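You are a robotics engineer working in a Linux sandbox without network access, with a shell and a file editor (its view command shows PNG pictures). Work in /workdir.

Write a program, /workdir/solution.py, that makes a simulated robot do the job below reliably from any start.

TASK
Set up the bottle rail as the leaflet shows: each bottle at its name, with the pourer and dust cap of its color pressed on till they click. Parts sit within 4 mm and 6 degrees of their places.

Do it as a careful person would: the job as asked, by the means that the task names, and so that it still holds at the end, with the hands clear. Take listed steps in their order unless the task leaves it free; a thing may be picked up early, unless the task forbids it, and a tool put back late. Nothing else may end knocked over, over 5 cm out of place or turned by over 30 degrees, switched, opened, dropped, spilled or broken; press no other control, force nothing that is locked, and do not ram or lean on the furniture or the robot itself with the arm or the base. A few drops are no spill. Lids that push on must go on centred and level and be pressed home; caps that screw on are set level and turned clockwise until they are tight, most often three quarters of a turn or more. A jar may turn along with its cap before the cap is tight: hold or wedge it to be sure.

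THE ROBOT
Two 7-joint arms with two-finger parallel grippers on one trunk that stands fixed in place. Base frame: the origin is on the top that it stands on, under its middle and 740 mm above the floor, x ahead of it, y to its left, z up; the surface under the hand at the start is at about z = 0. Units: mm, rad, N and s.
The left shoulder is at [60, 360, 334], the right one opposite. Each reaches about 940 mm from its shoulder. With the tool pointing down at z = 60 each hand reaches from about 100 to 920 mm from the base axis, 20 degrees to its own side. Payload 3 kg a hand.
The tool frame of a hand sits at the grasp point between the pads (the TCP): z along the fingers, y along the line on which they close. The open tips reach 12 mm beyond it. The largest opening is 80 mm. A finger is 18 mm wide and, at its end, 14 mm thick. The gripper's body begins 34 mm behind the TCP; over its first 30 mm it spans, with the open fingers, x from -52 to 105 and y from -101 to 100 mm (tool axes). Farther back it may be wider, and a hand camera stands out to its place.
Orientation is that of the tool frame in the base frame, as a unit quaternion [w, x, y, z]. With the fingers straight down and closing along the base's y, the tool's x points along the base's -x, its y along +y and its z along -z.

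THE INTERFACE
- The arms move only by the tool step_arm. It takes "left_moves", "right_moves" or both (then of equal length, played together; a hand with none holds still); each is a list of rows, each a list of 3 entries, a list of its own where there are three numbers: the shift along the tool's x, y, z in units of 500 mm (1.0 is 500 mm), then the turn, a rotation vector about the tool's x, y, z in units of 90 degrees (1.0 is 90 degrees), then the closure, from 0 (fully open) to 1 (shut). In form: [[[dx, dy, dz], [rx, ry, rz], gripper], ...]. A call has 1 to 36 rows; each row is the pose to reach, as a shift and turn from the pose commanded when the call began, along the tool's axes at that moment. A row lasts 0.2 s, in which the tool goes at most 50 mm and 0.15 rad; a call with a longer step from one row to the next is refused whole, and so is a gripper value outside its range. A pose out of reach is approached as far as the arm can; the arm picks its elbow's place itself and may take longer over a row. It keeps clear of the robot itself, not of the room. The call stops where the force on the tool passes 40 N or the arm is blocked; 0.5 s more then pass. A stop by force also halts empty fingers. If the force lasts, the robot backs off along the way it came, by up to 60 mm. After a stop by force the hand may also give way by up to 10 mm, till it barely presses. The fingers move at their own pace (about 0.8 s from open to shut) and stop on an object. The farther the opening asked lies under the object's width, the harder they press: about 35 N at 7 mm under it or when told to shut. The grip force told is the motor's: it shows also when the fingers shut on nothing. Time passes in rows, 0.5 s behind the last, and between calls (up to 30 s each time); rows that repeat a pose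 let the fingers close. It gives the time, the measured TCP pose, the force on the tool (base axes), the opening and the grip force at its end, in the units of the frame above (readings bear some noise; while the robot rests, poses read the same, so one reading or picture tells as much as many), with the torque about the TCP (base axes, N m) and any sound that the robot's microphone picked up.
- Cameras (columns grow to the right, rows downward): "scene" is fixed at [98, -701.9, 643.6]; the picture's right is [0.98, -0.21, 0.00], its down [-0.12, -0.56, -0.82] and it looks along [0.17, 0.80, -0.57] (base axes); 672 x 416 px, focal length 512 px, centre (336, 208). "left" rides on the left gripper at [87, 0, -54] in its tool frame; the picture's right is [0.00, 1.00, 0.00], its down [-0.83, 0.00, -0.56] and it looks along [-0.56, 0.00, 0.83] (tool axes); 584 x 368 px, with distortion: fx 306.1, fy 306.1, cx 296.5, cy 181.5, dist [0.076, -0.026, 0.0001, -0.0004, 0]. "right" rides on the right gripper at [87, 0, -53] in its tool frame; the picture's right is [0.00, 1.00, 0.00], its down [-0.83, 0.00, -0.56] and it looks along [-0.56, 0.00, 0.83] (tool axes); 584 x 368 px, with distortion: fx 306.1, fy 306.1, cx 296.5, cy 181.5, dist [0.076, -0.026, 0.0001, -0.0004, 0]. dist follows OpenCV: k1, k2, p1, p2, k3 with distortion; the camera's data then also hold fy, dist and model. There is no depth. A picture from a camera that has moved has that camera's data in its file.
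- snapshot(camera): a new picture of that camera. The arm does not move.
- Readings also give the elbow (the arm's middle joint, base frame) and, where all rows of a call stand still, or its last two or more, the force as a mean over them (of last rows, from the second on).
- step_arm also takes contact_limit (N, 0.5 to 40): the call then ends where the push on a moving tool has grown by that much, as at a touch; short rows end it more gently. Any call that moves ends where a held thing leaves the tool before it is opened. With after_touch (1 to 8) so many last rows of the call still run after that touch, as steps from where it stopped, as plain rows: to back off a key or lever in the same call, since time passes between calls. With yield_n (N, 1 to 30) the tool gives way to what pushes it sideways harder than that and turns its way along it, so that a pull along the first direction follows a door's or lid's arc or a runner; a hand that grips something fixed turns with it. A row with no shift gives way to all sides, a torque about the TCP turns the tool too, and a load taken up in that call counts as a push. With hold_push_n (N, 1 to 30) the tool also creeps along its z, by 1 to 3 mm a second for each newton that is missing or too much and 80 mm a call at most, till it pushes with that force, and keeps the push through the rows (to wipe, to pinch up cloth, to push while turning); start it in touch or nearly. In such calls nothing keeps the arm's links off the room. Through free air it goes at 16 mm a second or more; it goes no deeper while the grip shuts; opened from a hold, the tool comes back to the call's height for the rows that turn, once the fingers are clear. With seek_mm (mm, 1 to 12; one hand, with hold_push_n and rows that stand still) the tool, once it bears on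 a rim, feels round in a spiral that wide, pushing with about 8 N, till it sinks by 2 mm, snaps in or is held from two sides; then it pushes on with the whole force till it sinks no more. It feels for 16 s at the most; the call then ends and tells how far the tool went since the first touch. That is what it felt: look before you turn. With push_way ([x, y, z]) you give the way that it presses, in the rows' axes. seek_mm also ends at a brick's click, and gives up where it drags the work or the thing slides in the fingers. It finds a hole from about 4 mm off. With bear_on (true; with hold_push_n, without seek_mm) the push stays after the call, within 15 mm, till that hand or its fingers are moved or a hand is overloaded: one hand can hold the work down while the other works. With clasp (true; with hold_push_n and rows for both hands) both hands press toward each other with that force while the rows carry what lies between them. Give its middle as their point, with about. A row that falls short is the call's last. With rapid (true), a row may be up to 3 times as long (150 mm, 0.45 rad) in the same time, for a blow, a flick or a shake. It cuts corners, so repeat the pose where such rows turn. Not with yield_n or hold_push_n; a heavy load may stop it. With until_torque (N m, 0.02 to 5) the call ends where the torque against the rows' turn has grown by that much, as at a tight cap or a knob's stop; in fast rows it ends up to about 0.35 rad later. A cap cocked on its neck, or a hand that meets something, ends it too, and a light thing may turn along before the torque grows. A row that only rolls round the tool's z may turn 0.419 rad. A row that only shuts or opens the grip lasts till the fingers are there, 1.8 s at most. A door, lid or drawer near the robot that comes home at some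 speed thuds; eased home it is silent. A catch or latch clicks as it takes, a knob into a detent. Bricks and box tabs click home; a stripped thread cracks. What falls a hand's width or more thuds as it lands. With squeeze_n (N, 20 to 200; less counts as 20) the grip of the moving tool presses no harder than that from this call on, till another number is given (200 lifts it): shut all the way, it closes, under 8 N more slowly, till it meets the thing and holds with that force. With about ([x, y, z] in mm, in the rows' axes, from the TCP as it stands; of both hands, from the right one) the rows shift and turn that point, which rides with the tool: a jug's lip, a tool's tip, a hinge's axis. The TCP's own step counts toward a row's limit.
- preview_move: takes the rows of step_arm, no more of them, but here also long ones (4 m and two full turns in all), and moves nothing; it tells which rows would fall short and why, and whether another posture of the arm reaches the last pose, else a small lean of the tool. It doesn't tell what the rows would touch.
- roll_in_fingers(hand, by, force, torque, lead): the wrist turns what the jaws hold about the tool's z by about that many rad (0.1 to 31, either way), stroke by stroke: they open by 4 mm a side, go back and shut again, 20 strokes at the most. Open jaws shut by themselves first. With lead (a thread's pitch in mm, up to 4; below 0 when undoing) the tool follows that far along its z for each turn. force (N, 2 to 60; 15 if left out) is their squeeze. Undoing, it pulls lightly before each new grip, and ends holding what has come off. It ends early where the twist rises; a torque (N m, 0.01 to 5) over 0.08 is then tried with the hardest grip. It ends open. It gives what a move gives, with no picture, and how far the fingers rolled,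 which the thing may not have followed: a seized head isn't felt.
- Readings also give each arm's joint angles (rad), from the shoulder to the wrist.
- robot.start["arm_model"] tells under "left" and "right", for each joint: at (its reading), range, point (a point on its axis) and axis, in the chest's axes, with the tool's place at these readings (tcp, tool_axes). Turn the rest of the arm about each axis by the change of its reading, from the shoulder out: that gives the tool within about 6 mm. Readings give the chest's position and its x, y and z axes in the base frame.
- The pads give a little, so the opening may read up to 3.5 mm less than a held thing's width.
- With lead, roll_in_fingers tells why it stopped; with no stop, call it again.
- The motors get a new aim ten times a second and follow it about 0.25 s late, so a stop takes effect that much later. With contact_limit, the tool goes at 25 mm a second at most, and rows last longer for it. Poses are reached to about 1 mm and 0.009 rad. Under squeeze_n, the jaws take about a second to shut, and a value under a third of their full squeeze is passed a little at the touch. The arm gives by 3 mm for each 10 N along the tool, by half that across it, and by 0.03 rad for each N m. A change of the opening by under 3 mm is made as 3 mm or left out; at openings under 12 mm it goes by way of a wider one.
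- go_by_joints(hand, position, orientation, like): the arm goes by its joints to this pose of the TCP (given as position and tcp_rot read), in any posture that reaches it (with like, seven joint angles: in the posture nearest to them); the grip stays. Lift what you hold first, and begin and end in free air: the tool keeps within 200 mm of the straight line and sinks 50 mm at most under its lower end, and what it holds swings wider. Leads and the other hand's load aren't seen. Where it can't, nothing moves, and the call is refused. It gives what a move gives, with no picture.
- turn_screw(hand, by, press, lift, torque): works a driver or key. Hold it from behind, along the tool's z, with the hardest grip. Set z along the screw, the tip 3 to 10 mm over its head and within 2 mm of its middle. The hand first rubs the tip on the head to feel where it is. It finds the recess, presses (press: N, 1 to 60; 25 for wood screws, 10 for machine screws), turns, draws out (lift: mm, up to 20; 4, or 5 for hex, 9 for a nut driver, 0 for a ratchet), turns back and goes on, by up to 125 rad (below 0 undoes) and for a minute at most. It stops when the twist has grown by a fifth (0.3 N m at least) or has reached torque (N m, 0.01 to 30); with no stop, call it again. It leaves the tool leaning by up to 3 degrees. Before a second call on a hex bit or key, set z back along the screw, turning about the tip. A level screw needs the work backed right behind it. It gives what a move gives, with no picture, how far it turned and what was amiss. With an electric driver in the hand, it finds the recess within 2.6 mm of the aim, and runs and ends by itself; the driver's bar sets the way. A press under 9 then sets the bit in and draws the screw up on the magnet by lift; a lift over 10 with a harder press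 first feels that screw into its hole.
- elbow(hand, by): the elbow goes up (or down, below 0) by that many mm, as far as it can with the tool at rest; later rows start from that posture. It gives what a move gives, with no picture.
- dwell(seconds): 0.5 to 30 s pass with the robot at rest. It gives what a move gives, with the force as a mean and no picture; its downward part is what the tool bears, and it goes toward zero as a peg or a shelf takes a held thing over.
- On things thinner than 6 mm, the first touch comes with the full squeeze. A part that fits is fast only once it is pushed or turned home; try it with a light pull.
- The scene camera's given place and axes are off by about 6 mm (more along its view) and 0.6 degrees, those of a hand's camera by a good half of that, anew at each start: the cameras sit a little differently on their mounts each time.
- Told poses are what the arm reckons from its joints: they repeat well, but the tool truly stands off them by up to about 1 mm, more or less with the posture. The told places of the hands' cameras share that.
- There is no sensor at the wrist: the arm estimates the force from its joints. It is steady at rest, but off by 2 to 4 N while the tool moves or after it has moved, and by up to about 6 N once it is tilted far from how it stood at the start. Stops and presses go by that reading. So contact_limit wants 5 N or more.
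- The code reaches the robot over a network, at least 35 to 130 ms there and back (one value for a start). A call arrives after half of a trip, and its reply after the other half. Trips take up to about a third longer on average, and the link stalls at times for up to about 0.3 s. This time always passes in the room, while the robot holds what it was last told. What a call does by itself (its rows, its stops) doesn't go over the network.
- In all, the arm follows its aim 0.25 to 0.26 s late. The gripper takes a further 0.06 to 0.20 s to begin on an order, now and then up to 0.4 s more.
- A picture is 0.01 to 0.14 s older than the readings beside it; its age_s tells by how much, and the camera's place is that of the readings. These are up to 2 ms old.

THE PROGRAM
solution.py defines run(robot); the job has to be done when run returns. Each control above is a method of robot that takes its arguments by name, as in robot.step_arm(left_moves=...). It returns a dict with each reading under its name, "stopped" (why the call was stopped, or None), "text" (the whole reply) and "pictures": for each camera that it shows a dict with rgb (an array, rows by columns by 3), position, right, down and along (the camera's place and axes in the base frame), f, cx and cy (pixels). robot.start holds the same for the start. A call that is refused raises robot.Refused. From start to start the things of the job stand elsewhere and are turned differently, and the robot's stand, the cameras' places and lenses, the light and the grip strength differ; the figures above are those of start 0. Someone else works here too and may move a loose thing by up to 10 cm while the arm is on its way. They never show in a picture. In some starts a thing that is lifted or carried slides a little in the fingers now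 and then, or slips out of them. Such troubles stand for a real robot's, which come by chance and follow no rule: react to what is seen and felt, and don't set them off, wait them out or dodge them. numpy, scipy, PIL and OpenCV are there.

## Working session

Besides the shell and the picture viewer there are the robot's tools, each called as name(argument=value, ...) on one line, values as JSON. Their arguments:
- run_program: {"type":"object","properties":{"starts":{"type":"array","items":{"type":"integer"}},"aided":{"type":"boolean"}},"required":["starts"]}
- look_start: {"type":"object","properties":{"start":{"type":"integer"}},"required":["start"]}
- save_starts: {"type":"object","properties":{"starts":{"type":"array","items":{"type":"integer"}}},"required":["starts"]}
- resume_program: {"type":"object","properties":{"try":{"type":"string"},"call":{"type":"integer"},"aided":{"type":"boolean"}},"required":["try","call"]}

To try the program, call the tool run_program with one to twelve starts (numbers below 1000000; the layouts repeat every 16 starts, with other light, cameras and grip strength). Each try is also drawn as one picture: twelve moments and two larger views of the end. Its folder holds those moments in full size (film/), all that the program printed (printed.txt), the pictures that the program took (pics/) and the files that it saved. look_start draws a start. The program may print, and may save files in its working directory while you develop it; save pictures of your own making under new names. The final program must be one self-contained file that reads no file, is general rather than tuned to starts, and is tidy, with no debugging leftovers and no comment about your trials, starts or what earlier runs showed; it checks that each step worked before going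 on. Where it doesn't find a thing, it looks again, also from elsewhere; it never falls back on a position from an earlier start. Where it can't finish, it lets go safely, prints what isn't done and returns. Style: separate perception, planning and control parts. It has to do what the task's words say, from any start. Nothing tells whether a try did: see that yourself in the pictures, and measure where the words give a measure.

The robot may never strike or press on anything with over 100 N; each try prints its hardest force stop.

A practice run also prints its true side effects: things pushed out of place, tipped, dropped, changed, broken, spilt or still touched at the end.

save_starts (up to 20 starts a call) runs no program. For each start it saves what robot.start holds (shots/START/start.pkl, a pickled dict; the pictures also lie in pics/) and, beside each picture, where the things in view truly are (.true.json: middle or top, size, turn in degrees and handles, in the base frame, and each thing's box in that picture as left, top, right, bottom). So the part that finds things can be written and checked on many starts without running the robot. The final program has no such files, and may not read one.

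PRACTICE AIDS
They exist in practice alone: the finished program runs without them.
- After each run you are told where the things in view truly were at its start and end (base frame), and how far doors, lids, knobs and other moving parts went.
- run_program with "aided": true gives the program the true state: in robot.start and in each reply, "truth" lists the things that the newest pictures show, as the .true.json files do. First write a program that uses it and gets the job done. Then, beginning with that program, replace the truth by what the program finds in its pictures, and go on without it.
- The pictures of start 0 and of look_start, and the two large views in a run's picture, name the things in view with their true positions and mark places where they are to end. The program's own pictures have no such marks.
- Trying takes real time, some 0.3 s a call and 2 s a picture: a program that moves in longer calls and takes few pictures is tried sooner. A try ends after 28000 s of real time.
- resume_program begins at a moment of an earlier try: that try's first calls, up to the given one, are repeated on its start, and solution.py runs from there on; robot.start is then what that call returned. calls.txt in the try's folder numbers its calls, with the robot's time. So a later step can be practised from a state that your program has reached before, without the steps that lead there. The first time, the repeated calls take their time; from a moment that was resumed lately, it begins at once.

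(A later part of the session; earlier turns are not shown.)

```bash
cd /workdir; cat src/job.py
```

```text
# Views that together cover the table: the hand, the camera's place and the place that it looks at.
SURVEY = (
    ("right", (285, -300, 470), (300, -300, 0)),
    ("right", (295, 0, 470), (310, 0, 0)),
    ("right", (385, -150, 495), (540, -110, 0)),
    ("left", (290, 230, 560), (310, 230, 0)),
    ("left", (390, 315, 540), (540, 290, 0)),
    ("left", (290, 480, 560), (310, 480, 0)),
)
WIDER_SURVEY = (
    ("right", (430, -380, 480), (560, -420, 0)),
    ("right", (330, -150, 450), (140, -130, 0)),
    ("left", (330, 130, 450), (140, 130, 0)),
    ("left", (450, 480, 520), (540, 540, 0)),
)
# The camera's places for looking at the rail: along it, to its side and up.
RAIL_VIEWS = ((0, 190, 330), (0, 110, 380), (-120, 200, 300), (120, 200, 300))
FIXTURE_SUPPORT = {"rail": 0.35, "leaflet": 0.3, "block": 0.34}
# A fit of the rail to fewer edge points, as in a grazing view, can be some mm off however well they are met.
LEAST_RAIL_POINTS = 100
PARTS = [(kind, colour) for kind in SHAPES for colour in COLOURS]
MOST_TRIES = 8
TOUCH = 8.0
PRESSES = (18.0, 28.0)
NEAR = 38.0
# The gaps between a held part and its seat at which the camera looks at both.
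HIGH_GAP, LOW_GAP = 45.0, 10.0
# Offsets by which a part that does not go in is tried anew: along the camera's view, and across.
NUDGES = {
    "bottle": ((0, 0), (2.2, 1.2), (-2.2, -1.2), (2.2, -1.2), (-2.2, 1.2), (0, 2.5), (0, -2.5),
               (4.4, 0), (-4.4, 0), (2.2, 3.8), (-2.2, -3.8), (2.2, -3.8), (-2.2, 3.8)),
    "pourer": ((0, 0), (2.2, 0), (-2.2, 0), (0, 0), (0, 2), (0, -2)),
    "cap": ((0, 0), (0, 0), (2.2, 0), (-2.2, 0), (0, 2), (0, -2)),
}


class Job:
    """The job, step by step. One arm works at a time, while the other waits at its home."""

    def __init__(self, robot):
        self.link = Link(robot)
        self.arms = {hand: Arm(self.link, hand) for hand in ("right", "left")}
        self.stand = stand_surface([arm.kinematics.shoulder for arm in self.arms.values()])
        self.scene = Scene()
        self.seated, self.lost, self.fallen = set(), set(), set()
        self.tries, self.moved_aside = Counter(), Counter()
        self.failed_grasps = defaultdict(list)

    # ---- Sharing the room

    def other(self, arm):
        return next(other for other in self.arms.values() if other is not arm)

    def planner(self, arm, other_at_home=True):
        other = self.other(arm)
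        surface = other.kinematics.surface(other.HOME if other_at_home else other.joints)
        return Planner(arm.kinematics, arm.joints, self.scene, np.vstack([self.stand, surface]), arm.held, arm.barred)

    def get_clear(self, arm):
        """Backs the hand off till it has room for a joint move."""
        for _ in range(6):
            step = self.planner(arm).way_clear(arm.aim)
            if not step or arm.step([step]):
                break

    def go_home(self, arm):
        if not arm.at_home:
            waypoints = self.planner(arm, other_at_home=False).joint_way(arm.HOME, attempts=2)
            if not waypoints:
                self.get_clear(arm)
                waypoints = self.planner(arm, other_at_home=False).joint_way(arm.HOME, attempts=12)
            if not waypoints:
                raise Mishap(f"the {arm.hand} arm has no free way home")
            arm.travel(waypoints)

    def travel(self, arm, visit):
        """Brings the arm to the outer end of the visit's way in."""
        self.go_home(self.other(arm))
        arm.travel(visit.waypoints)

    # ---- Looking

    def view(self, eye, target, arms=None, azimuths=AZIMUTHS[::3]):
        """Pictures of the target from that place: one, or none if no arm gets its camera there."""
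        eye, target = np.array(eye, float), np.array(target, float)
        for arm in arms or sorted(self.arms.values(), key=lambda arm: -eye[1] * arm.kinematics.shoulder[1]):
            visit = self.planner(arm).plan_pose([viewing_pose(eye, target, azimuth, arm.mount) for azimuth in azimuths])
            if visit:
                self.travel(arm, visit)
                arm.set_opening(arm.FULL_OPENING)
                return [arm.look()]
        return []

    def survey(self, views):
        return [picture for hand, eye, target in views
                for picture in self.view(eye, target, [self.arms[hand]], (0.0, np.pi))]

    def rail_views(self, height):
        """Pictures of the rail at that height, one place after another, from the near side first."""
        for (along, aside, rise), side in product(RAIL_VIEWS, (1, -1)):
            rail = self.scene.rail
            side *= np.sign(rail.rotation[:2, 1] @ [-1, -1])
            yield from self.view(rail.to_base([along, side * aside, rise]), rail.to_base(height * UP))

    def find_fixtures(self, pictures):
        fits = {name: find_fixture(pictures, name) for name in FIXTURE_SUPPORT}
        poses = {name: fit.pose for name, fit in fits.items() if fit.support > FIXTURE_SUPPORT[name]}
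        self.scene = replace(self.scene, **poses)
        return len(poses) == len(fits)

    def note(self, found):
        self.scene = replace(self.scene, parts={**self.scene.parts, **found})
        self.lost -= set(found)

    def loose(self):
        return [(kind, colour) for kind, colour in PARTS if f"{colour} {kind}" not in self.seated]

    def read_rail(self, pictures):
        """Looks at the rail from its sides, till it is measured from near and its names are read."""
        for picture in self.rail_views(30):
            fit = measure_rail([picture], self.scene.rail)
            if fit.support > FIXTURE_SUPPORT["rail"]:
                pictures = pictures + [picture]
                self.scene = replace(self.scene, rail=fit.pose, plates=read_plates(pictures, fit.pose))
                if self.scene.plates:
                    return
        raise Mishap("the names on the rail could not be read")

    def get_to_know_the_table(self):
        for arm in self.arms.values():
            arm.move(arm.aim.shifted([-30.0, 0.0, max(420 - arm.aim.position[2], 0.0)]))
        pictures = self.survey(SURVEY)
        if not self.find_fixtures(pictures):
            pictures += self.survey(WIDER_SURVEY)
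            self.find_fixtures(pictures)
        if self.scene.rail is None or self.scene.leaflet is None:
            raise Mishap("the rail or the leaflet was not found")
        self.lost = {f"{colour} {kind}" for kind, colour in PARTS}
        self.note(find_parts(pictures, self.scene, PARTS))
        if self.lost:
            self.note(find_parts(pictures + self.survey(WIDER_SURVEY), self.scene, PARTS))
        self.read_rail(pictures)

    def check_rail(self):
        """Seeks the rail if it is no longer where it was. What stands in it has gone along."""
        known, plates = self.scene.rail, self.scene.plates
        for picture in self.rail_views(30):
            if measure_rail([picture.behind(self.scene.parts.values())], known).support > SEEN_FAIRLY:
                return
            fit = find_fixture([picture], "rail")
            if fit.support > FIXTURE_SUPPORT["rail"] and fit.pose.gap(known)[0] < 130:
                same_way = fit.pose.rotation[:, 0] @ known.rotation[:, 0] > 0
                self.scene = replace(self.scene, rail=fit.pose, plates=plates if same_way else plates[::-1])
                for name in (f"{colour} {kind}" for kind, colour in PARTS):
                    if name in self.seated:
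                        self.scene = self.scene.with_part(self.as_seated(self.scene.parts[name]))
                return

    def find_on_table(self, part):
        """Looks for a loose part round its last known place, then all over the table. Returns whether it is found."""
        last = self.scene.parts.get(part.name)
        views = [(eye, target) for _, eye, target in SURVEY + WIDER_SURVEY]
        if last:
            spot = last.middle * [1, 1, 0]
            views.sort(key=lambda view: np.linalg.norm(view[1] - spot))
            views[:0] = [(spot + offset, spot) for offset in ((40, 0, 440), (0, -130, 420), (0, 130, 420))]
        for eye, target in views:
            found = find_parts(self.view(eye, target), self.scene, [(part.kind, part.colour)], fallen=self.fallen)
            if found and found[part.name].score > SEEN_FAIRLY:
                self.note(found)
                return True
        return False

    def inspect(self, kind):
        """Looks the rail over. Parts of that kind that are not at their places count as lost again."""
        doubted = [part for part in self.scene.parts.values() if part.kind == kind and part.name in self.seated]
        for picture in self.rail_views(170) if doubted else ():
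            doubted = [part for part in doubted if measure_seated([picture], part).score < SEEN]
            if not doubted:
                return True
        if doubted:
            self.check_rail()
        for part in doubted:
            print(f"The {part.name} is not seen at its place.")
            self.seated.remove(part.name)
            self.lost.add(part.name)
        return not doubted

    # ---- Taking

    def choose(self, parts):
        """The arm, part and visit to go on with, and whether the part is only to be moved aside."""
        best, limit = None, np.inf
        parts = sorted(parts, key=lambda part: self.tries[part.name])
        planners = {arm: self.planner(arm) for arm in sorted(self.arms.values(), key=lambda arm: arm.at_home)}
        for aside, arm, part in product((False, True), planners, parts):
            cost = 0.5 * arm.at_home + 0.3 * self.tries[part.name] + aside * (3.0 + 2 * self.moved_aside[part.name])
            if limit > max(cost + 0.5, 1.3) and not (aside and part.standing and part.kind == "pourer"):
                plan = planners[arm].plan_grab if aside else planners[arm].plan_take
                failed = [grasp for grasp, place in self.failed_grasps[arm, part.name]
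                          if np.linalg.norm(place - part.middle) < 15]
                visit = plan(part, limit - cost, failed)
                if visit:
                    best, limit = (arm, part, visit, aside), cost + visit.cost
        return best

    def sight(self, arm, part):
        """Looks at a part from over it, and notes where it and its neighbours are."""
        picture = arm.look()
        found = find_parts([picture], self.scene, self.loose(), within=170, fallen=self.fallen)
        in_view = {name for name, other in self.scene.parts.items() if picture.shows([other.middle])[0]}
        self.note({name: seen for name, seen in found.items()
                   if name == part.name or (seen.score > SEEN_WELL and name in in_view | self.lost)})
        if part.name not in found:
            self.lost.add(part.name)
            raise Mishap(f"the {part.name} is not where it was")
        return found[part.name]

    def refit(self, arm, visit, planned, seen):
        """The visit fitted to where the part is now seen."""
        distance, angle = visit.grasp.pose(planned).gap(visit.grasp.pose(seen))
        fitted = self.planner(arm).later(arm.joints, self.scene.without(seen)).taking(seen, visit.grasp)
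        if distance > 15 or angle > 0.3 or angle_between(planned.axis, seen.axis) > 0.3 or not np.isfinite(fitted.cost):
            raise Mishap(f"the {seen.name} lies otherwise than planned")
        return replace(fitted, way_out=fitted.way_out[:len(visit.way_out)])

    def take(self, arm, part, visit):
        """Takes the part and lifts it. Returns it as it lay."""
        self.travel(arm, visit)
        arm.set_opening(visit.opening)
        arm.move(visit.way_in[0])
        seen = self.sight(arm, part)
        visit = self.refit(arm, visit, part, seen)
        try:
            arm.move(backed_off(visit.goal, NEAR))
            picture = arm.look()
            part = fit_resting([picture], seen, reaches_for(picture, seen, 5))
            if part.score < SEEN or np.linalg.norm(part.middle - seen.middle) > 5:
                self.lost.add(part.name)
                raise Mishap(f"the {part.name} has moved")
            visit = self.refit(arm, visit, seen, part)
            arm.set_opening(visit.opening)
            arm.move(backed_off(visit.goal, NEAR - 8))
            if arm.feel_to(visit.goal, TOUCH) > 3:
                raise Mishap(f"the fingers met something before the {part.name}")
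            arm.take_hold(part)
        except Mishap:
            arm.set_opening(visit.opening)
            arm.move(visit.way_in[0])
            raise
        self.scene = self.scene.without(part)
        try:
            arm.move(visit.way_out[0], visit.way_out[-1])
        except Halt:
            if arm.tool.position[2] < visit.way_out[0].position[2] - 5:
                raise
        return part

    def put_down(self, arm, visit):
        self.travel(arm, visit)
        arm.move(visit.way_in[0], visit.goal.shifted(30 * UP))
        arm.feel_to(visit.goal, TOUCH)
        self.scene = self.scene.with_part(arm.carried)
        arm.let_go(visit.opening)
        arm.move(visit.way_out[-1])

    def move_aside(self, arm, as_it_lay):
        """Puts the held part down where it can be taken in the way that its seat asks for."""
        carrier = self.planner(arm)
        moved = plan_move_aside(as_it_lay, carrier, [self.planner(taker) for taker in self.arms.values()])
        self.moved_aside[as_it_lay.name] += 1
        if not moved:
            raise Mishap(f"there is no better place for the {as_it_lay.name}")
        self.put_down(arm, carrier.plan_put_down(moved))

    # ---- Seating

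    def seating_pose(self, arm):
        return seated_pose(arm.held, self.scene.seat(arm.held), arm.aim.rotation)

    def check_held(self, arm):
        """Takes over from a new picture how the held part lies in the fingers. Returns the picture."""
        picture = arm.look()
        seen = measure_held(picture, arm.held)
        if seen.score > SEEN:
            arm.held = seen
        elif self.tries[seen.name] < MOST_TRIES / 2:
            raise Mishap(f"the {seen.name} is not seen well in the fingers")
        return picture

    def check_seat(self, arm, pictures, known):
        """Takes over from the pictures where the thing stands that is to receive the held part."""
        held = arm.held
        if held.kind == "bottle":
            fit = measure_rail([picture.behind(known.parts.values()) for picture in pictures], known.rail)
            if fit.support > SEEN_WELL and fit.points > LEAST_RAIL_POINTS:
                self.scene = replace(known, rail=fit.pose)
        else:
            below = measure_seated(pictures, known.parts[f"{held.colour} {BELOW[held.kind]}"])
            if below.score > SEEN_FAIRLY:
                self.scene = known.with_part(below)

    def bring_over_seat(self, arm):
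        """Carries the held part high over its seat. Returns the visit that puts it on."""
        for _ in range(4):
            visit = self.planner(arm).plan_place()
            if not visit:
                self.get_clear(arm)
                continue
            try:
                self.travel(arm, visit)
            except Halt:
                self.check_held(arm)
                continue
            self.check_held(arm)
            if visit.goal.gap(self.seating_pose(arm))[1] < 0.15:
                return visit
        raise Mishap(f"the {arm.held.name} cannot be put on as it is held")

    def line_up(self, arm, visit, gaps):
        """Lowers the held part upright to just over its seat, with a look at each gap.

        Returns the tool's pose for seating it, or None if it has turned too far in the fingers.
        """
        known, pictures, goal = self.scene, [], self.seating_pose(arm)
        for gap in (*gaps, LOW_GAP, LOW_GAP):
            above = goal.shifted((arm.held.shape.seat[1] + gap) * UP)
            arm.move(above.shifted(max(arm.aim.position[2] - above.position[2], 0.0) * UP), above)
            pictures.append(self.check_held(arm).behind([arm.carried]))
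            self.check_seat(arm, pictures, known)
            before, goal = goal, self.seating_pose(arm)
            if visit.goal.gap(goal)[1] > 0.2:
                return None
            distance, angle = before.gap(goal)
            if gap == LOW_GAP and distance < 4 and angle < 0.06:
                break
        return goal

    def enter(self, arm, goal):
        """Lowers the held part gently into or over its seat. Returns whether it went."""
        held, depth = arm.held, arm.held.shape.seat[1]
        arm.move(goal.shifted((depth + LOW_GAP) * UP))
        if held.kind == "cap":
            arm.feel_to(goal.shifted((depth - 8) * UP), TOUCH)
            seen = measure_held(arm.look(), held)
            if seen.score > SEEN and held.pose.gap(seen.pose)[0] > 4:
                arm.held = seen
                return False
        return arm.feel_to(goal.shifted((-6 if held.kind == "bottle" else 2) * UP), TOUCH, stride=3.0) < depth / 2

    def press(self, arm, goal, clicks):
        """Presses down at the goal till there are more clicks than these. Returns how far under it the tool got."""
        for force in PRESSES:
            if self.link.clicks == clicks:
                arm.feel_to(goal.shifted(-10 * UP), force, stride=1.5)
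        depth = goal.position[2] - arm.tool.position[2]
        arm.ease_off()
        return depth

    def put_on(self, arm, goal):
        """Puts the held part on its seat and presses it, unless it is a bottle. Returns whether it sits there."""
        clicks = self.link.clicks
        if not self.enter(arm, goal):
            return False
        if arm.held.kind != "bottle":
            self.press(arm, goal, clicks)
            if self.link.clicks == clicks:
                seen = measure_held(arm.look(), arm.held)
                arm.held = seen if seen.score > SEEN else arm.held
                return np.linalg.norm((arm.carried.pose.position - self.scene.seat(arm.held))[:2]) < 7
        return True

    def as_seated(self, part):
        return part.at(Pose(self.scene.seat(part), np.eye(3)))

    def note_seated(self, part):
        self.note({part.name: part})
        self.seated.add(part.name)
        print(f"The {part.name} is in place.")

    def seat(self, arm):
        """Puts the held part on its seat, lets go and draws back. One that did not click is to be looked after."""
        goal = None
        for ahead, aside in NUDGES[arm.held.kind]:
            gaps = (LOW_GAP,) if goal else (HIGH_GAP, LOW_GAP)
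            if not goal:
                visit = self.bring_over_seat(arm)
            goal, clicks = self.line_up(arm, visit, gaps), self.link.clicks
            if goal:
                across = goal.rotation[:, 1]
                if self.put_on(arm, goal.shifted(aside * across + ahead * np.cross(UP, across))):
                    break
            rise = arm.held.shape.seat[1] + LOW_GAP if goal else APPROACH
            arm.move(arm.aim.shifted(max(self.scene.seat(arm.held)[2] + rise - arm.carried.pose.position[2], 0) * UP))
        else:
            raise Mishap(f"the {arm.held.name} does not go home")
        part = self.as_seated(arm.held)
        if part.kind == "bottle" or self.link.clicks > clicks:
            self.note_seated(part)
        else:
            print(f"The {part.name} has not clicked yet.")
            self.scene = self.scene.with_part(part)
            self.lost.add(part.name)
        arm.let_go(visit.opening)
        arm.move(arm.aim.shifted(30 * UP))
        self.scene = self.scene.with_part(self.look_at_seated(arm, part))
        arm.move(goal.shifted(visit.way_out[-1].position - visit.goal.position))

    def look_at_seated(self, arm, part):
        seen = measure_seated([arm.look()], part)
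        return seen if seen.score > SEEN_WELL else part

    def press_from_above(self, part):
        """Presses a part on its seat with the finger tips. It is home if it clicks, or bears that at its height."""
        visits = {arm: self.planner(arm).plan_press(part) for arm in self.arms.values()}
        arm = min(visits, key=lambda arm: visits[arm].cost + 0.5 * arm.at_home if visits[arm] else np.inf)
        visit, clicks = visits[arm], self.link.clicks
        if not visit:
            raise Mishap(f"no arm can press on the {part.name}")
        self.travel(arm, visit)
        arm.set_opening(visit.opening)
        over_top = part.shape.length - PRESS_SPOTS[part.kind][0]
        arm.move(visit.way_in[0], visit.goal.shifted((over_top + 30) * UP))
        goal = visit.goal.shifted((self.look_at_seated(arm, part).middle - part.middle) * [1, 1, 0])
        arm.move(goal.shifted((over_top + LOW_GAP) * UP))
        arm.feel_to(goal.shifted(2 * UP), TOUCH, stride=3.0)
        depth = self.press(arm, goal, clicks)
        arm.move(goal.shifted(APPROACH * UP), visit.way_out[-1])
        if self.link.clicks == clicks and abs(depth) > 3:
            raise Mishap(f"the {part.name} does not click")

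    def finish_on_seat(self, part):
        """Looks for the part on its seat, and presses it home if it is there. Returns whether it was."""
        if not any(sits_on_seat(picture, part) for picture in islice(self.rail_views(170), 4)):
            return False
        self.scene = self.scene.with_part(part)
        if part.kind != "bottle":
            self.press_from_above(part)
        self.note_seated(part)
        return True

    def seek(self, kind, colour):
        """Finds a lost part, on the table or on its seat, beginning where it was last."""
        part = self.as_seated(Part(kind, colour, ORIGIN))
        self.tries[part.name] += 1
        last = self.scene.parts.get(part.name)
        ways = [self.find_on_table, self.finish_on_seat]
        if last and np.linalg.norm((last.middle - part.middle)[:2]) < 40:
            ways.reverse()
        if not any(way(part) for way in ways):
            self.tries[part.name] += MOST_TRIES // 2
            raise Mishap(f"the {part.name} is nowhere to be seen")

    # ---- The steps of the leaflet

    def recover(self, arm, as_it_lay):
        """After a mishap: gets the hand clear and empty, and notes where to seek a dropped part."""
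        for _ in range(3):
            try:
                self.get_clear(arm)
                visit = arm.held and self.planner(arm).plan_release(as_it_lay)
                if visit:
                    self.put_down(arm, visit)
            except Mishap as mishap:
                print(f"Trying again: {mishap}.")
            if not arm.held:
                break
        else:
            raise Stuck(f"the {arm.held.name} cannot be put down")
        if as_it_lay.name not in self.scene.parts:
            last, seated = arm.dropped.middle, self.as_seated(as_it_lay)
            on_seat = np.linalg.norm((last - seated.middle)[:2]) < 5 and last[2] < seated.middle[2] + 30
            below = as_it_lay.at(as_it_lay.pose.shifted((last - as_it_lay.middle) * [1, 1, 0]))
            self.scene = self.scene.with_part(seated if on_seat else below)
            self.lost.add(as_it_lay.name)
            self.fallen.add(as_it_lay.name)

    def handle(self, arm, part, visit, aside):
        """Takes a part to its seat, or aside."""
        self.tries[part.name] += 1
        try:
            part = self.take(arm, part, visit)
            if aside:
                self.move_aside(arm, part)
            else:
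                self.seat(arm)
        except Mishap as mishap:
            print(f"Trying again: {mishap}.")
            self.failed_grasps[arm, part.name].append((visit.grasp, part.middle))
            self.recover(arm, part)
            if self.tries[part.name] > 1:
                self.check_rail()

    def pending(self, kind):
        """The colours whose part of that kind can go on next."""
        return [colour for colour in COLOURS
                if f"{colour} {kind}" not in self.seated and self.tries[f"{colour} {kind}"] < MOST_TRIES
                and (kind == "bottle" or f"{colour} {BELOW[kind]}" in self.seated)]

    def set_next(self, kind):
        names = [f"{colour} {kind}" for colour in self.pending(kind)]
        for colour, name in zip(self.pending(kind), names):
            if name in self.lost:
                self.seek(kind, colour)
                return
        choice = self.choose([self.scene.parts[name] for name in names])
        if choice:
            self.handle(*choice)
        else:
            self.tries.update(names * 2)
            self.lost.update(names)
            self.rest()
            raise Mishap(f"no arm can get at the remaining {kind}s")

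    def set_all(self, kind):
        for _ in range(MOST_TRIES * (len(COLOURS) + 1)):
            try:
                if self.pending(kind):
                    self.set_next(kind)
                elif self.inspect(kind):
                    return
            except Mishap as mishap:
                print(f"Trying again: {mishap}.")
                for arm in self.arms.values():
                    with suppress(Mishap):
                        self.get_clear(arm)

    def rest(self):
        for arm in sorted(self.arms.values(), key=lambda arm: arm.at_home):
            self.go_home(arm)

    def give_up(self):
        """Lowers whatever is still held till it rests, and lets go."""
        for arm in self.arms.values():
            with suppress(Mishap):
                for _ in range(3):
                    if arm.held and arm.feel_to(arm.aim.shifted(-170 * UP), TOUCH) > 5:
                        arm.let_go(arm.opening + 15)
                        self.get_clear(arm)


def run(robot):
    job = Job(robot)
    try:
        job.get_to_know_the_table()
        for kind in SHAPES:
            job.set_all(kind)
        job.rest()
    except (Mishap, Stuck) as reason:
        print(f"Stopped: {reason}.")
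        job.give_up()
    undone = [f"{colour} {kind}" for kind, colour in job.loose()]
    print(f"Not done: {', '.join(undone)}." if undone else "The bottle rail is set up.")
```

```bash
cd /workdir; cat src/ctl.py; sed -n 1,315p src/p1_common.py
```

```text
class Mishap(Exception):
    """A step did not go as it should."""


class Halt(Mishap):
    """An arm did not get to the end of a move."""


class Refusal(Halt):
    """The robot did not accept a call."""


class Stuck(Exception):
    """The job cannot go on."""


class Link:
    """The calls to the robot, its latest readings, and the count of clicks that it has heard."""

    def __init__(self, robot):
        self.robot, self.readings, self.clicks = robot, dict(robot.start), 0

    def call(self, control, **arguments):
        try:
            reply = getattr(self.robot, control)(**arguments)
        except self.robot.Refused as refusal:
            raise Refusal(f"a move was refused: {refusal}") from refusal
        self.readings.update(reply)
        self.clicks += "snap" in str(reply.get("heard"))
        return reply


def told_camera(shot):
    axes = np.transpose([shot["right"], shot["down"], shot["along"]])
    return Pose(np.array(shot["position"], float), Rotation.from_matrix(axes).as_matrix())


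class Arm:
    """One arm with its gripper and its camera.

    Its aim is the pose that it was last told; barred are the postures that the robot would not take.
    """

    FULL_OPENING = 80.0
    CAP_OPENING, CAP_SQUEEZE = 11.7, 1.5
    RESUMES = 4
    # The waiting posture: out to the side, with the shoulder's bulge turned out of the other arm's way.
    HOME = np.array([-1.5, -0.2, 0.95, 2.05, 0.15, 1.2, 0.0])

    def __init__(self, link, hand):
        self.link, self.hand = link, hand
        self.kinematics = Kinematics(link.readings["arm_model"][hand], np.array(link.readings["chest position"]))
        self.aim, self.asked_opening = self.tool, self.FULL_OPENING
        self.held, self.dropped, self.barred = None, None, []
        shot = link.readings["pictures"][hand]
        self.mount, self.calibrated = self.tool.relative(told_camera(shot)), False
        self.calibrate(shot)

    def reading(self, name):
        return np.array(self.link.readings[f"{self.hand}_{name}"], float)

    @property
    def tool(self):
        return Pose(self.reading("position"), Rotation.from_quat(np.roll(self.reading("tcp_rot"), -1)).as_matrix())

    @property
    def joints(self):
        return self.reading("joint angles")

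    @property
    def opening(self):
        return float(self.reading("gripper_width"))

    @property
    def at_home(self):
        return np.abs(self.joints - self.HOME).max() < 0.3

    @property
    def carried(self):
        """The held part in the base frame."""
        return self.held.at(self.tool.carry(self.held.pose))

    # ---- Camera

    def calibrate(self, shot):
        mount, support = calibrate_mount(Picture(shot, self.mount, ORIGIN, self.opening))
        if support > 0.65:
            self.mount, self.calibrated = mount, True

    def look(self):
        self.link.call("dwell", seconds=0.5)
        self.check_grip()
        return self.snapshot()

    def snapshot(self):
        shot = self.link.call("snapshot", camera=self.hand)["pictures"][self.hand]
        if not self.calibrated and self.held is None:
            self.calibrate(shot)
        return Picture(shot, self.tool.carry(self.mount), self.tool, self.opening)

    # ---- Moves

    def send(self, control, end, **arguments):
        """Makes a move that is to end at that pose. Returns what stopped it, or None."""
        reply = self.link.call(control, **arguments)
        fell_short = "out of reach" in reply["text"]
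        self.aim = self.tool if reply["stopped"] or fell_short else end
        self.check_grip()
        if fell_short and end.gap(self.tool)[0] > 3:
            self.barred.append(self.joints)
            raise Halt(f"the {self.hand} arm cannot go on that way")
        return reply["stopped"]

    def step(self, poses, **options):
        rows = [[(local.position / 500).tolist(),
                 (Rotation.from_matrix(local.rotation).as_rotvec() / (np.pi / 2)).tolist(),
                 1 - self.asked_opening / self.FULL_OPENING] for local in map(self.aim.relative, poses)]
        return self.send("step_arm", poses[-1], **{f"{self.hand}_moves": rows}, **options)

    def may_resume(self, stop):
        """Whether a move was stopped for the loss of a part that is still in the fingers."""
        return self.held is not None and "left the tool" in str(stop)

    def check_arrival(self, stop):
        """After a move through free air the tool has to be at its aim."""
        distance, angle = self.aim.gap(self.tool)
        if distance > 2 or angle > 0.02:
            self.aim = self.tool
        if stop or distance > 10:
            raise Halt(f"the {self.hand} arm stopped short")

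    def move(self, *corners, resumes=RESUMES):
        """Goes along straight lines through free air."""
        corners = [self.aim, *corners]
        poses = [pose for a, b in zip(corners, corners[1:]) for pose in straight_line(a, b, 30)]
        for first in range(0, len(poses), 30):
            stop = self.step(poses[first:first + 30])
            if resumes and self.may_resume(stop):
                nearest = np.argmin([np.dot(self.tool.gap(pose), [1, 320]) for pose in poses[first:first + 30]])
                self.move(*poses[first + nearest:], resumes=resumes - 1)
                return
            self.check_arrival(stop)

    def feel_to(self, pose, limit, stride=5.0):
        """Goes slowly straight to the pose till the push grows by limit. Returns the way left."""
        self.step(straight_line(self.aim, pose, stride)[:36], contact_limit=limit)
        return pose.gap(self.tool)[0]

    def ease_off(self):
        self.step([self.tool])

    def go_by_joints(self, joints):
        pose = self.kinematics.pose(joints)
        quaternion = np.roll(Rotation.from_matrix(pose.rotation).as_quat(), 1)
        for _ in range(self.RESUMES + 1):
            stop = self.send("go_by_joints", pose, hand=self.hand, position=pose.position.tolist(),
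                             orientation=quaternion.tolist(), like=joints.tolist())
            if not self.may_resume(stop):
                break
        self.check_arrival(stop)

    def travel(self, waypoints, splits=2):
        """Goes by its joints through the postures.

        A leg that is refused is gone in halves. The robot may refuse any joint move out of a tightly
        folded posture; then the tool traces the first piece of its way in straight steps.
        """
        for joints in waypoints:
            try:
                self.go_by_joints(joints)
            except Refusal:
                if splits:
                    self.travel([(self.joints + joints) / 2, joints], splits - 1)
                elif joints is waypoints[0]:
                    self.move(*map(self.kinematics.pose, np.linspace(self.joints, joints, 5)[1:]))
                else:
                    self.barred.append(joints)
                    raise

    # ---- Gripper

    def set_opening(self, opening):
        if abs(opening - self.asked_opening) > 0.5:
            self.asked_opening = opening
            self.step([self.aim])

    def grips(self):
        return self.opening > 3 and self.reading("grasp_force") > 0.7

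    def check_grip(self):
        """A soft cap can stay in the fingers while they hardly feel it, so the camera has a say."""
        held = self.held
        if held is None or self.grips() or (held.kind == "cap" and between_pads(self.snapshot(), held.colour)):
            return
        self.held, self.dropped = None, self.carried
        raise Mishap(f"the {held.name} slipped out of the fingers")

    def take_hold(self, part):
        """Shuts the fingers on the part; on a cap, which is soft, only till they feel it well."""
        held = part.at(self.tool.relative(part.pose))
        if part.kind == "cap":
            for opening in (*np.arange(width_in_fingers(held) - 4, CAP_WIDTH + 0.5, -4.0), self.CAP_OPENING):
                self.set_opening(float(opening))
                if self.reading("grasp_force") > self.CAP_SQUEEZE:
                    break
            else:
                self.step([self.aim])
        else:
            self.set_opening(0.0)
        if not self.grips():
            raise Mishap(f"the fingers missed the {part.name}")
        self.held = held.at(held.pose.shifted([0.0, -held.middle[1], 0.0]))

    def let_go(self, opening):
        self.held, self.dropped = None, self.carried
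        self.set_opening(max(opening, self.opening + 5))
"""Sets up the bottle rail: the bottles into their wells, then the pourers, then the dust caps.

The file has four parts:
  shapes      the known sizes of the things, and the record of where they are
  perception  finds and measures the things in the pictures of the hand cameras
  planning    kinematics, clearances, and the choice of grasps and paths
  control     moves the arms, checks each step and runs the job

Units are mm, rad, N and s; places are in the base frame unless said otherwise.
"""
import copy
from collections import Counter, defaultdict
from contextlib import suppress
from dataclasses import dataclass, field, replace
from functools import cached_property
from itertools import islice, product, takewhile

import cv2
import numpy as np
from scipy.ndimage import map_coordinates
from scipy.sparse.csgraph import dijkstra
from scipy.spatial import cKDTree
from scipy.spatial.transform import Rotation

# ======================================================================================
# Shapes
# ======================================================================================

COLOURS = ("blue", "yellow", "red", "green")
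UP = np.array([0.0, 0.0, 1.0])

RAIL_SIZE = (304.0, 84.0, 50.0)
WELL_OFFSETS = (-111.0, -37.0, 37.0, 111.0)
WELL_RADIUS = 27.5
BLOCK_SIZE = (204.0, 48.0, 28.0)
LEAFLET_SIZE = (420.0, 193.0, 265.0)
LEVELS = (0.0, BLOCK_SIZE[2], RAIL_SIZE[2])
LABEL = (50.5, 93.3)
CAP_WIDTH, CAP_BORE = 14.35, 10.8
RIM_HEIGHT, RIM_RADII = 154.8, (10.8, 13.3)

# Opposite corners of the boxes that enclose the hand's body, and a finger from its face on.
HAND_BOXES = (
    ((-21, -103, -100), (21, 103, -34)), ((-32, -45, -108), (32, 45, -72)),
    ((-53, -18, -76), (-21, 18, -36)), ((21, -6, -98), (80, 6, -58)), ((72, -17, -75), (111, 17, -34)),
)
FINGER_BOXES = (
    ((-9, 0, -6), (9, 14, 10)), ((-6, 0, 10), (6, 14, 12)),
    ((-10, 7, -18), (10, 21, -6)), ((-11, 12, -34), (11, 27, -18)),
)
# Straight edges of a finger pad, from the middle of its face: start, end, points to measure.
PAD_EDGES = (
    ((8.7, 0.8, 9.56), (8.7, 7.8, 9.56), 10),
    ((8.42, 9.35, 8.0), (8.42, 9.4, -5.0), 20),
    ((8.0, 8.22, -5.44), (-8.0, 8.22, -5.44), 16),
    ((-8.7, 0.6, -5.44), (-8.7, 7.4, -5.44), 10),
    ((-8.7, -0.1, -5.2), (-8.7, -0.17, -1.0), 8),
)


def unit(vector):
    return vector / np.linalg.norm(vector, axis=-1, keepdims=True)


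def turn_y(angle):
    c, s = np.cos(angle), np.sin(angle)
    zero, one = np.zeros_like(c), np.ones_like(c)
    return np.stack([c, zero, s, zero, one, zero, -s, zero, c], -1).reshape(np.shape(c) + (3, 3))


def turn_z(angle):
    c, s = np.cos(angle), np.sin(angle)
    zero, one = np.zeros_like(c), np.ones_like(c)
    return np.stack([c, -s, zero, s, c, zero, zero, zero, one], -1).reshape(np.shape(c) + (3, 3))


def turn_by(rotation_vector):
    return Rotation.from_rotvec(rotation_vector).as_matrix()


def turn_between(a, b):
    """The least rotation that takes the direction a to the direction b."""
    normal = np.cross(a, b) + [0.0, 1e-12, 0.0]
    sine = np.linalg.norm(normal, axis=-1, keepdims=True)
    return turn_by(normal / sine * np.arctan2(sine, (a * b).sum(axis=-1, keepdims=True)))


def angle_between(a, b):
    return float(np.arccos(np.clip(a @ b, -1.0, 1.0)))


def direction(azimuth, elevation=0.0):
    flat = np.cos(elevation)
    return np.array([flat * np.cos(azimuth), flat * np.sin(azimuth), np.sin(elevation)])


def lattice(*steps):
    return np.stack(np.meshgrid(*steps, indexing="ij"), -1).reshape(-1, len(steps))


def circle(centre, radius, count):
    angles = np.arange(count) * 2 * np.pi / count
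    return centre + radius * np.c_[np.cos(angles), np.sin(angles), np.zeros(count)]


def box_corners(box):
    return lattice(*np.transpose(box))


def box_surface(size, spacing):
    """Points on the top and the sides of a box that stands on the origin."""
    points = lattice(*(np.linspace(-1, 1, int(length / spacing) + 2) for length in size))
    outer = (np.abs(points[:, :2]).max(axis=1) == 1) | (points[:, 2] == 1)
    return (points[outer] + UP) * size / 2


def finger_boxes(opening):
    """Boxes that enclose the two fingers, in the tool's axes."""
    boxes = np.array(FINGER_BOXES, float) + [0, opening / 2, 0]
    return np.concatenate([boxes, np.sort(boxes * [1, -1, 1], axis=1)])


@dataclass(frozen=True)
class Pose:
    position: np.ndarray
    rotation: np.ndarray

    def shifted(self, shift):
        return Pose(self.position + shift, self.rotation)

    def to_base(self, points):
        return np.asarray(points, float) @ self.rotation.T + self.position

    def to_local(self, points):
        return (np.asarray(points, float) - self.position) @ self.rotation

    def carry(self, local):
        """The pose in the base frame of what has that pose in this one's axes."""
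        return Pose(self.to_base(local.position), self.rotation @ local.rotation)

    def relative(self, other):
        """The other pose in this one's axes."""
        return Pose(self.to_local(other.position), self.rotation.T @ other.rotation)

    def towards(self, other, share):
        """The pose that share of the straight way to the other one."""
        turn = Rotation.from_matrix(self.rotation.T @ other.rotation).as_rotvec()
        return Pose(self.position + share * (other.position - self.position),
                    self.rotation @ turn_by(share * turn))

    def gap(self, other):
        """Distance and angle to the other pose."""
        return (float(np.linalg.norm(other.position - self.position)),
                float(Rotation.from_matrix(self.rotation.T @ other.rotation).magnitude()))


ORIGIN = Pose(np.zeros(3), np.eye(3))


def tool_rotation(azimuth, lean=0.0):
    """The tool pointing down, then leant to point along the azimuth.

    The camera rides on the side opposite the azimuth: low for a lean above 0, high below 0.
    """
    return turn_z(azimuth) @ turn_y(np.pi - np.asarray(lean, float))


@dataclass(frozen=True)
class Shape:
    """A turned part, along its axis from the end that is lowest in the finished rail.

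    bands   convex pieces: what shows them, and their profile as (height, radius) pairs
    middle  the height of the middle of its coloured piece
    rests   the ways it stands or lies: the axis' elevation, and how high the middle then is
    patch   the least and the most area that its colour covers in a view
    seat    the height in the part below it at which it sits, and how deep it goes on or in
    """
    bands: tuple
    middle: float
    rests: tuple
    patch: tuple
    seat: tuple

    @property
    def length(self):
        return self.bands[-1][1][-1][0]

    @cached_property
    def rings(self):
        """For each band, points on the rings of its profile."""
        return [np.concatenate([circle(height * UP, radius, 40) for height, radius in profile])
                for _, profile in self.bands]

    def radius_at(self, height):
        return np.max([np.interp(height, *np.transpose(profile), left=0, right=0)
                       for _, profile in self.bands], axis=0)


STANDING = np.pi / 2
SHAPES = {
    "bottle": Shape(
        bands=((None, ((0, 26), (108, 26), (127, 14))), (None, ((127, 14), (155, 14)))),
        middle=72.0, rests=((STANDING, 72.0),), patch=(150, 5000), seat=(8.0, 42.0)),
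    "pourer": Shape(
        bands=(("dark", ((0, 6.5), (3.6, 7.3), (21, 7.6))),
               *(("dark", ((rib - 1.6, 7.3), (rib - 0.3, 9.4), (rib + 0.3, 9.4), (rib + 1.6, 7.3)))
                 for rib in (5.2, 10.3, 15.4)),
               ("colour", ((21, 14.8), (33.5, 14.8), (36.5, 6))),
               (None, ((36.5, 4.4), (69.5, 3.1)))),
        middle=28.0, rests=((STANDING, 35.0), (0.37, 16.5), (-0.03, 14.8), (-0.33, 16.3)),
        patch=(200, 1300), seat=(134.0, 21.0)),
    "cap": Shape(
        bands=(("colour", ((0, 9.2), (3.2, 9.2))),
               ("colour", ((3.2, 8.1), (27, 6.9), (30, 5.8), (31.5, 3.6)))),
        middle=15.5, rests=((STANDING, 15.5), (-0.07, 8.0)), patch=(120, 900), seat=(42.0, 27.5)),
}
BELOW = {"pourer": "bottle", "cap": "pourer"}


@dataclass(frozen=True)
class Part:
    """A bottle, pourer or cap. Its pose has z along its axis; score tells how well it was seen."""
    kind: str
    colour: str
    pose: Pose
    score: float = 0.0

    @property
    def name(self):
        return f"{self.colour} {self.kind}"

    @property
    def shape(self):
        return SHAPES[self.kind]

    @property
    def axis(self):
        return self.pose.rotation[:, 2]

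    @property
    def middle(self):
        return self.point(self.shape.middle)

    @property
    def azimuth(self):
        return float(np.arctan2(self.axis[1], self.axis[0]))

    @property
    def standing(self):
        return self.axis[2] > 0.9

    @property
    def level(self):
        """The height of what it rests on: the table, the drying block or the rail."""
        lowest = max(min(self.point(0)[2], self.point(self.shape.length)[2]), 0.0)
        return max(level for level in LEVELS if level < lowest + 3)

    def point(self, height):
        return self.pose.position + height * self.axis

    def at(self, pose):
        return replace(self, pose=pose)

    def surface(self):
        heights = np.linspace(0, self.shape.length, 24)
        rings = [circle(height * UP, radius, int(6 + radius / 2))
                 for height, radius in zip(heights, self.shape.radius_at(heights))]
        return self.pose.to_base(np.concatenate(rings))


def resting(kind, colour, middle, azimuth, elevation):
    rotation = turn_z(azimuth) @ turn_y(STANDING - elevation)
    return Part(kind, colour, Pose(middle - SHAPES[kind].middle * rotation[:, 2], rotation))


@dataclass
class Scene:
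    """Where the things are, as far as they have been seen."""
    rail: Pose = None
    plates: list = None
    block: Pose = None
    leaflet: Pose = None
    parts: dict = field(default_factory=dict)

    def with_part(self, part):
        return replace(self, parts={**self.parts, part.name: part})

    def without(self, part):
        return replace(self, parts={name: other for name, other in self.parts.items() if name != part.name})

    def seat(self, part):
        """Where the part's lower end belongs."""
        height = part.shape.seat[0]
        if part.kind == "bottle":
            return self.rail.to_base([WELL_OFFSETS[self.plates.index(part.colour)], 0.0, height])
        return self.parts[f"{part.colour} {BELOW[part.kind]}"].point(height)

    def bears(self, part):
        """Whether there is something under the part, at its level."""
        return part.level == 0 or any(
            pose and size[2] == part.level and (2 * np.abs(pose.to_local(part.middle)) < size)[:2].all()
            for pose, size in ((self.block, BLOCK_SIZE), (self.rail, RAIL_SIZE)))

    def surface(self):
        """Points all over the things."""
        points = [part.surface() for part in self.parts.values()]
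        if self.rail:
            points.append(self.rail.to_base(box_surface(RAIL_SIZE, 10)))
        if self.block:
            points.append(self.block.to_base(box_surface(BLOCK_SIZE, 7)))
        if self.leaflet:
            sheets = lattice(np.linspace(-0.5, 0.5, 43), np.linspace(-0.5, 0.5, 57), [0.0])
            sheets[:, 2] = 1 - 2 * np.abs(sheets[:, 1])
            points.append(self.leaflet.to_base(sheets * LEAFLET_SIZE))
        return points
```

```bash
cd /workdir; cat tmp/t_drop.py; echo ------; cat tmp/t_plan.py; echo -----; cat build.sh; ls runs/039_start80 runs/039_start80/pics | head -30; tail -30 runs/039_start80/calls.txt | cut -c1-220
```

```text
from t_plan import *
import lib
def case(seed,kind='pourer'):
    rng=np.random.default_rng(seed); sc=scene(seed%16); c=COLOURS[rng.integers(4)]
    for k in SHAPES:
        for cc in COLOURS:
            p=sc.parts[cc+' '+k]
            if k=='bottle' or (k=='pourer' and (kind=='cap' or cc!=c and rng.random()<.6)) or (k==kind=='cap' and cc!=c and rng.random()<.5): sc.parts[p.name]=p.at(Pose(sc.seat(p),np.eye(3)))
    p=sc.parts.pop(c+' '+kind); tree=cKDTree(np.concatenate(sc.surface()+[stand]))
    while 1:
        el,h=SHAPES[kind].rests[rng.integers(1,3) if kind=='pourer' else 1]
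        m=sc.rail.to_base([rng.uniform(-230,230),rng.uniform(-140,140),h]); q=resting(kind,c,m,rng.uniform(-np.pi,np.pi),el)
        l=sc.rail.to_local(q.surface()); lf=sc.leaflet.to_local(m)
        if tree.query(q.surface())[0].min()>4 and not ((np.abs(l[:,:2])<[152,42]).all(1)).any() and not (np.abs(lf[:2])<[210,96]).all() and not (np.abs(sc.block.to_local(m)[:2])<[102,24]).all(): break
    sc.parts[q.name]=q; return sc,q
def job(a):
    seed,kind=a; sc,q=case(seed,kind); t=time.time()
    G=[(v.cost,h,v) for h in K for v in [PL(h,sc).plan_grab(q)] if v]
    l=sc.rail.to_local(q.middle); az=np.degrees(np.arctan2(*(sc.rail.rotation.T@q.axis)[[1,0]]))
    s='%3d %s rail(%4.0f,%4.0f) base(%4.0f,%4.0f) az %4.0f el %3.0f '%(seed,kind,l[0],l[1],q.middle[0],q.middle[1],az,np.degrees(np.arcsin(q.axis[2])))
    if not G: return s+'NONE %.0fs'%(time.time()-t)
    c,h,v=min(G,key=lambda g:g[0]); g=v.grasp
    return s+'%s a%.0f l%.0f h%.0f r%.0f o%.0f c%.1f %.0fs'%(h[0],np.degrees(g.azimuth),np.degrees(g.lean),g.height,np.degrees(g.roll),v.opening,c,time.time()-t)
if __name__=='__main__':
    from multiprocessing import Pool
    seeds=eval(sys.argv[2])
    for s in Pool(2).imap(job,[(n,sys.argv[1]) for n in seeds]): print(s,flush=True)
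------
from lib import *
import time
S=pickle.load(open('scenes.pkl','rb')); K={h:Kinematics(S['model'][h],np.array([0,0,334.])) for h in ('left','right')}
stand=stand_surface([k.shoulder for k in K.values()])
def scene(n):
    sc=Scene(plates=list(COLOURS),**{k:Pose(np.array(c)*[1,1,0],turn_z(y)) for k,(c,y) in S[n]['fix'].items()})
    for a in S[n]['parts']: p=resting(*a); sc.parts[p.name]=p
    return sc
def park(h):
    return Arm.HOME
def slant(part,v):
    a=v.goal.relative(part.pose).rotation[:,2]; return np.degrees(np.arctan2(-a[0],-a[2]))
def PL(h,sc): o='left' if h=='right' else 'right'; return Planner(K[h],park(h),sc,np.r_[stand,K[o].surface(park(o))])
def direct(sc,p):
    best=bh=None
    for h in (('left','right') if p.kind=='bottle' else ('right','left')):
        if best and best.cost<2.5: break
        v=PL(h,sc).plan_take(p,best.cost-.5 if best else np.inf)
        if v: best,bh=v,h
    return best,bh
def job(n):
    sc=scene(n); out='%2d'%n; t0=time.time()
    for kind in SHAPES:
        out+=' '; todo=list(COLOURS); again=[]
        while todo:
            c=todo.pop(0); p=sc.parts[c+' '+kind]; best,bh=direct(sc,p)
            if best and best.cost<4.5:
                if best.cost>3: out+='|%s%s%s l%.0f s%.0f h%d o%d c%.1f w%d '%(c[0],kind[0],bh[0].upper(),np.degrees(best.grasp.lean),slant(p,best),best.grasp.height,best.opening,best.cost,len(best.waypoints))
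            elif c not in again: again.append(c); todo.append(c); continue
            else:
                out+='|%s%s HARD %s %s '%(c[0],kind[0],best and round(best.cost,1),p.middle[:2].round()); t1=time.time()
                G=[(v.cost,h,v) for h in K for v in [PL(h,sc).plan_grab(p)] if v]
                if G:
                    _,h,v=min(G); out+=h[0]+' a%.0f l%.0f h%d c%.1f '%(np.degrees(v.grasp.azimuth),np.degrees(v.grasp.lean),v.grasp.height,v.cost); t2=time.time()
                    m=plan_move_aside(p,PL(h,sc).later(v.posture,sc.without(p),v.grasp.hold(p)),[PL(k,sc) for k in ('right','left')])
                    out+='-> %s %.0fs+%.0fs '%(m and m.middle[:2].round(),t2-t1,time.time()-t2)
                else: out+='NO GRAB'
            sc.parts[p.name]=p.at(Pose(sc.seat(p),np.eye(3)))
    return out+' %.0fs'%(time.time()-t0)
if __name__=='__main__':
    from multiprocessing import Pool
    for s in Pool(2).imap(job,[int(a) for a in sys.argv[1:]] or range(16)): print(s,flush=True)
-----
#!/bin/bash
# usage: build.sh [dev]
cd /workdir
python3 - "$1" <<'P'
import sys
def head(t): return '# '+'='*86+'\n# '+t+'\n# '+'='*86+'\n\n'
r=lambda f:open('src/'+f+'.py').read().strip('\n')
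def sec(t,*fs):
    b='\n\n\n'.join(map(r,fs)); return head(t)+('\n' if b.startswith(('class','def','@')) else '')+b
s='\n\n\n'.join([r('p1_common'),sec('Perception','see1','see2','see3','see4'),sec('Planning','kin','obst','plan'),sec('Control','ctl','job')])+'\n'
if sys.argv[1]=='dev': s+=open('tmp/dev.py').read()
open('solution.py','w').write(s); compile(s,'s','exec')
P
runs/039_start80:
calls.txt
film
film.png
pics
printed.txt
solution.py

runs/039_start80/pics:
000_left.json
000_left.png
000_right.json
000_right.png
000_scene.json
000_scene.png
007_right.json
007_right.png
011_right.json
011_right.png
014_right.json
014_right.png
019_left.json
019_left.png
023_left.json
023_left.png
026_left.json
026_left.png
032_right.json
032_right.png
038_right.json
440 805.5 s snapshot
441 807.8 s step_arm
442 808.9 s dwell
443 808.9 s snapshot
444 810.4 s step_arm
445 811.8 s step_arm
446 812.8 s dwell
447 812.9 s snapshot
448 815.4 s step_arm
449 818.0 s step_arm
450 818.8 s step_arm
451 819.8 s step_arm
452 820.8 s step_arm
453 821.9 s dwell
454 822.0 s snapshot
455 823.2 s step_arm
456 834.6 s go_by_joints
457 837.4 s go_by_joints
458 842.1 s go_by_joints
459 843.3 s step_arm
460 844.4 s dwell
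461 844.5 s snapshot
462 855.9 s go_by_joints
463 860.6 s go_by_joints
464 861.7 s dwell
465 861.8 s snapshot
466 864.0 s go_by_joints
467 865.1 s dwell
468 865.2 s snapshot
469 869.2 s go_by_joints
```

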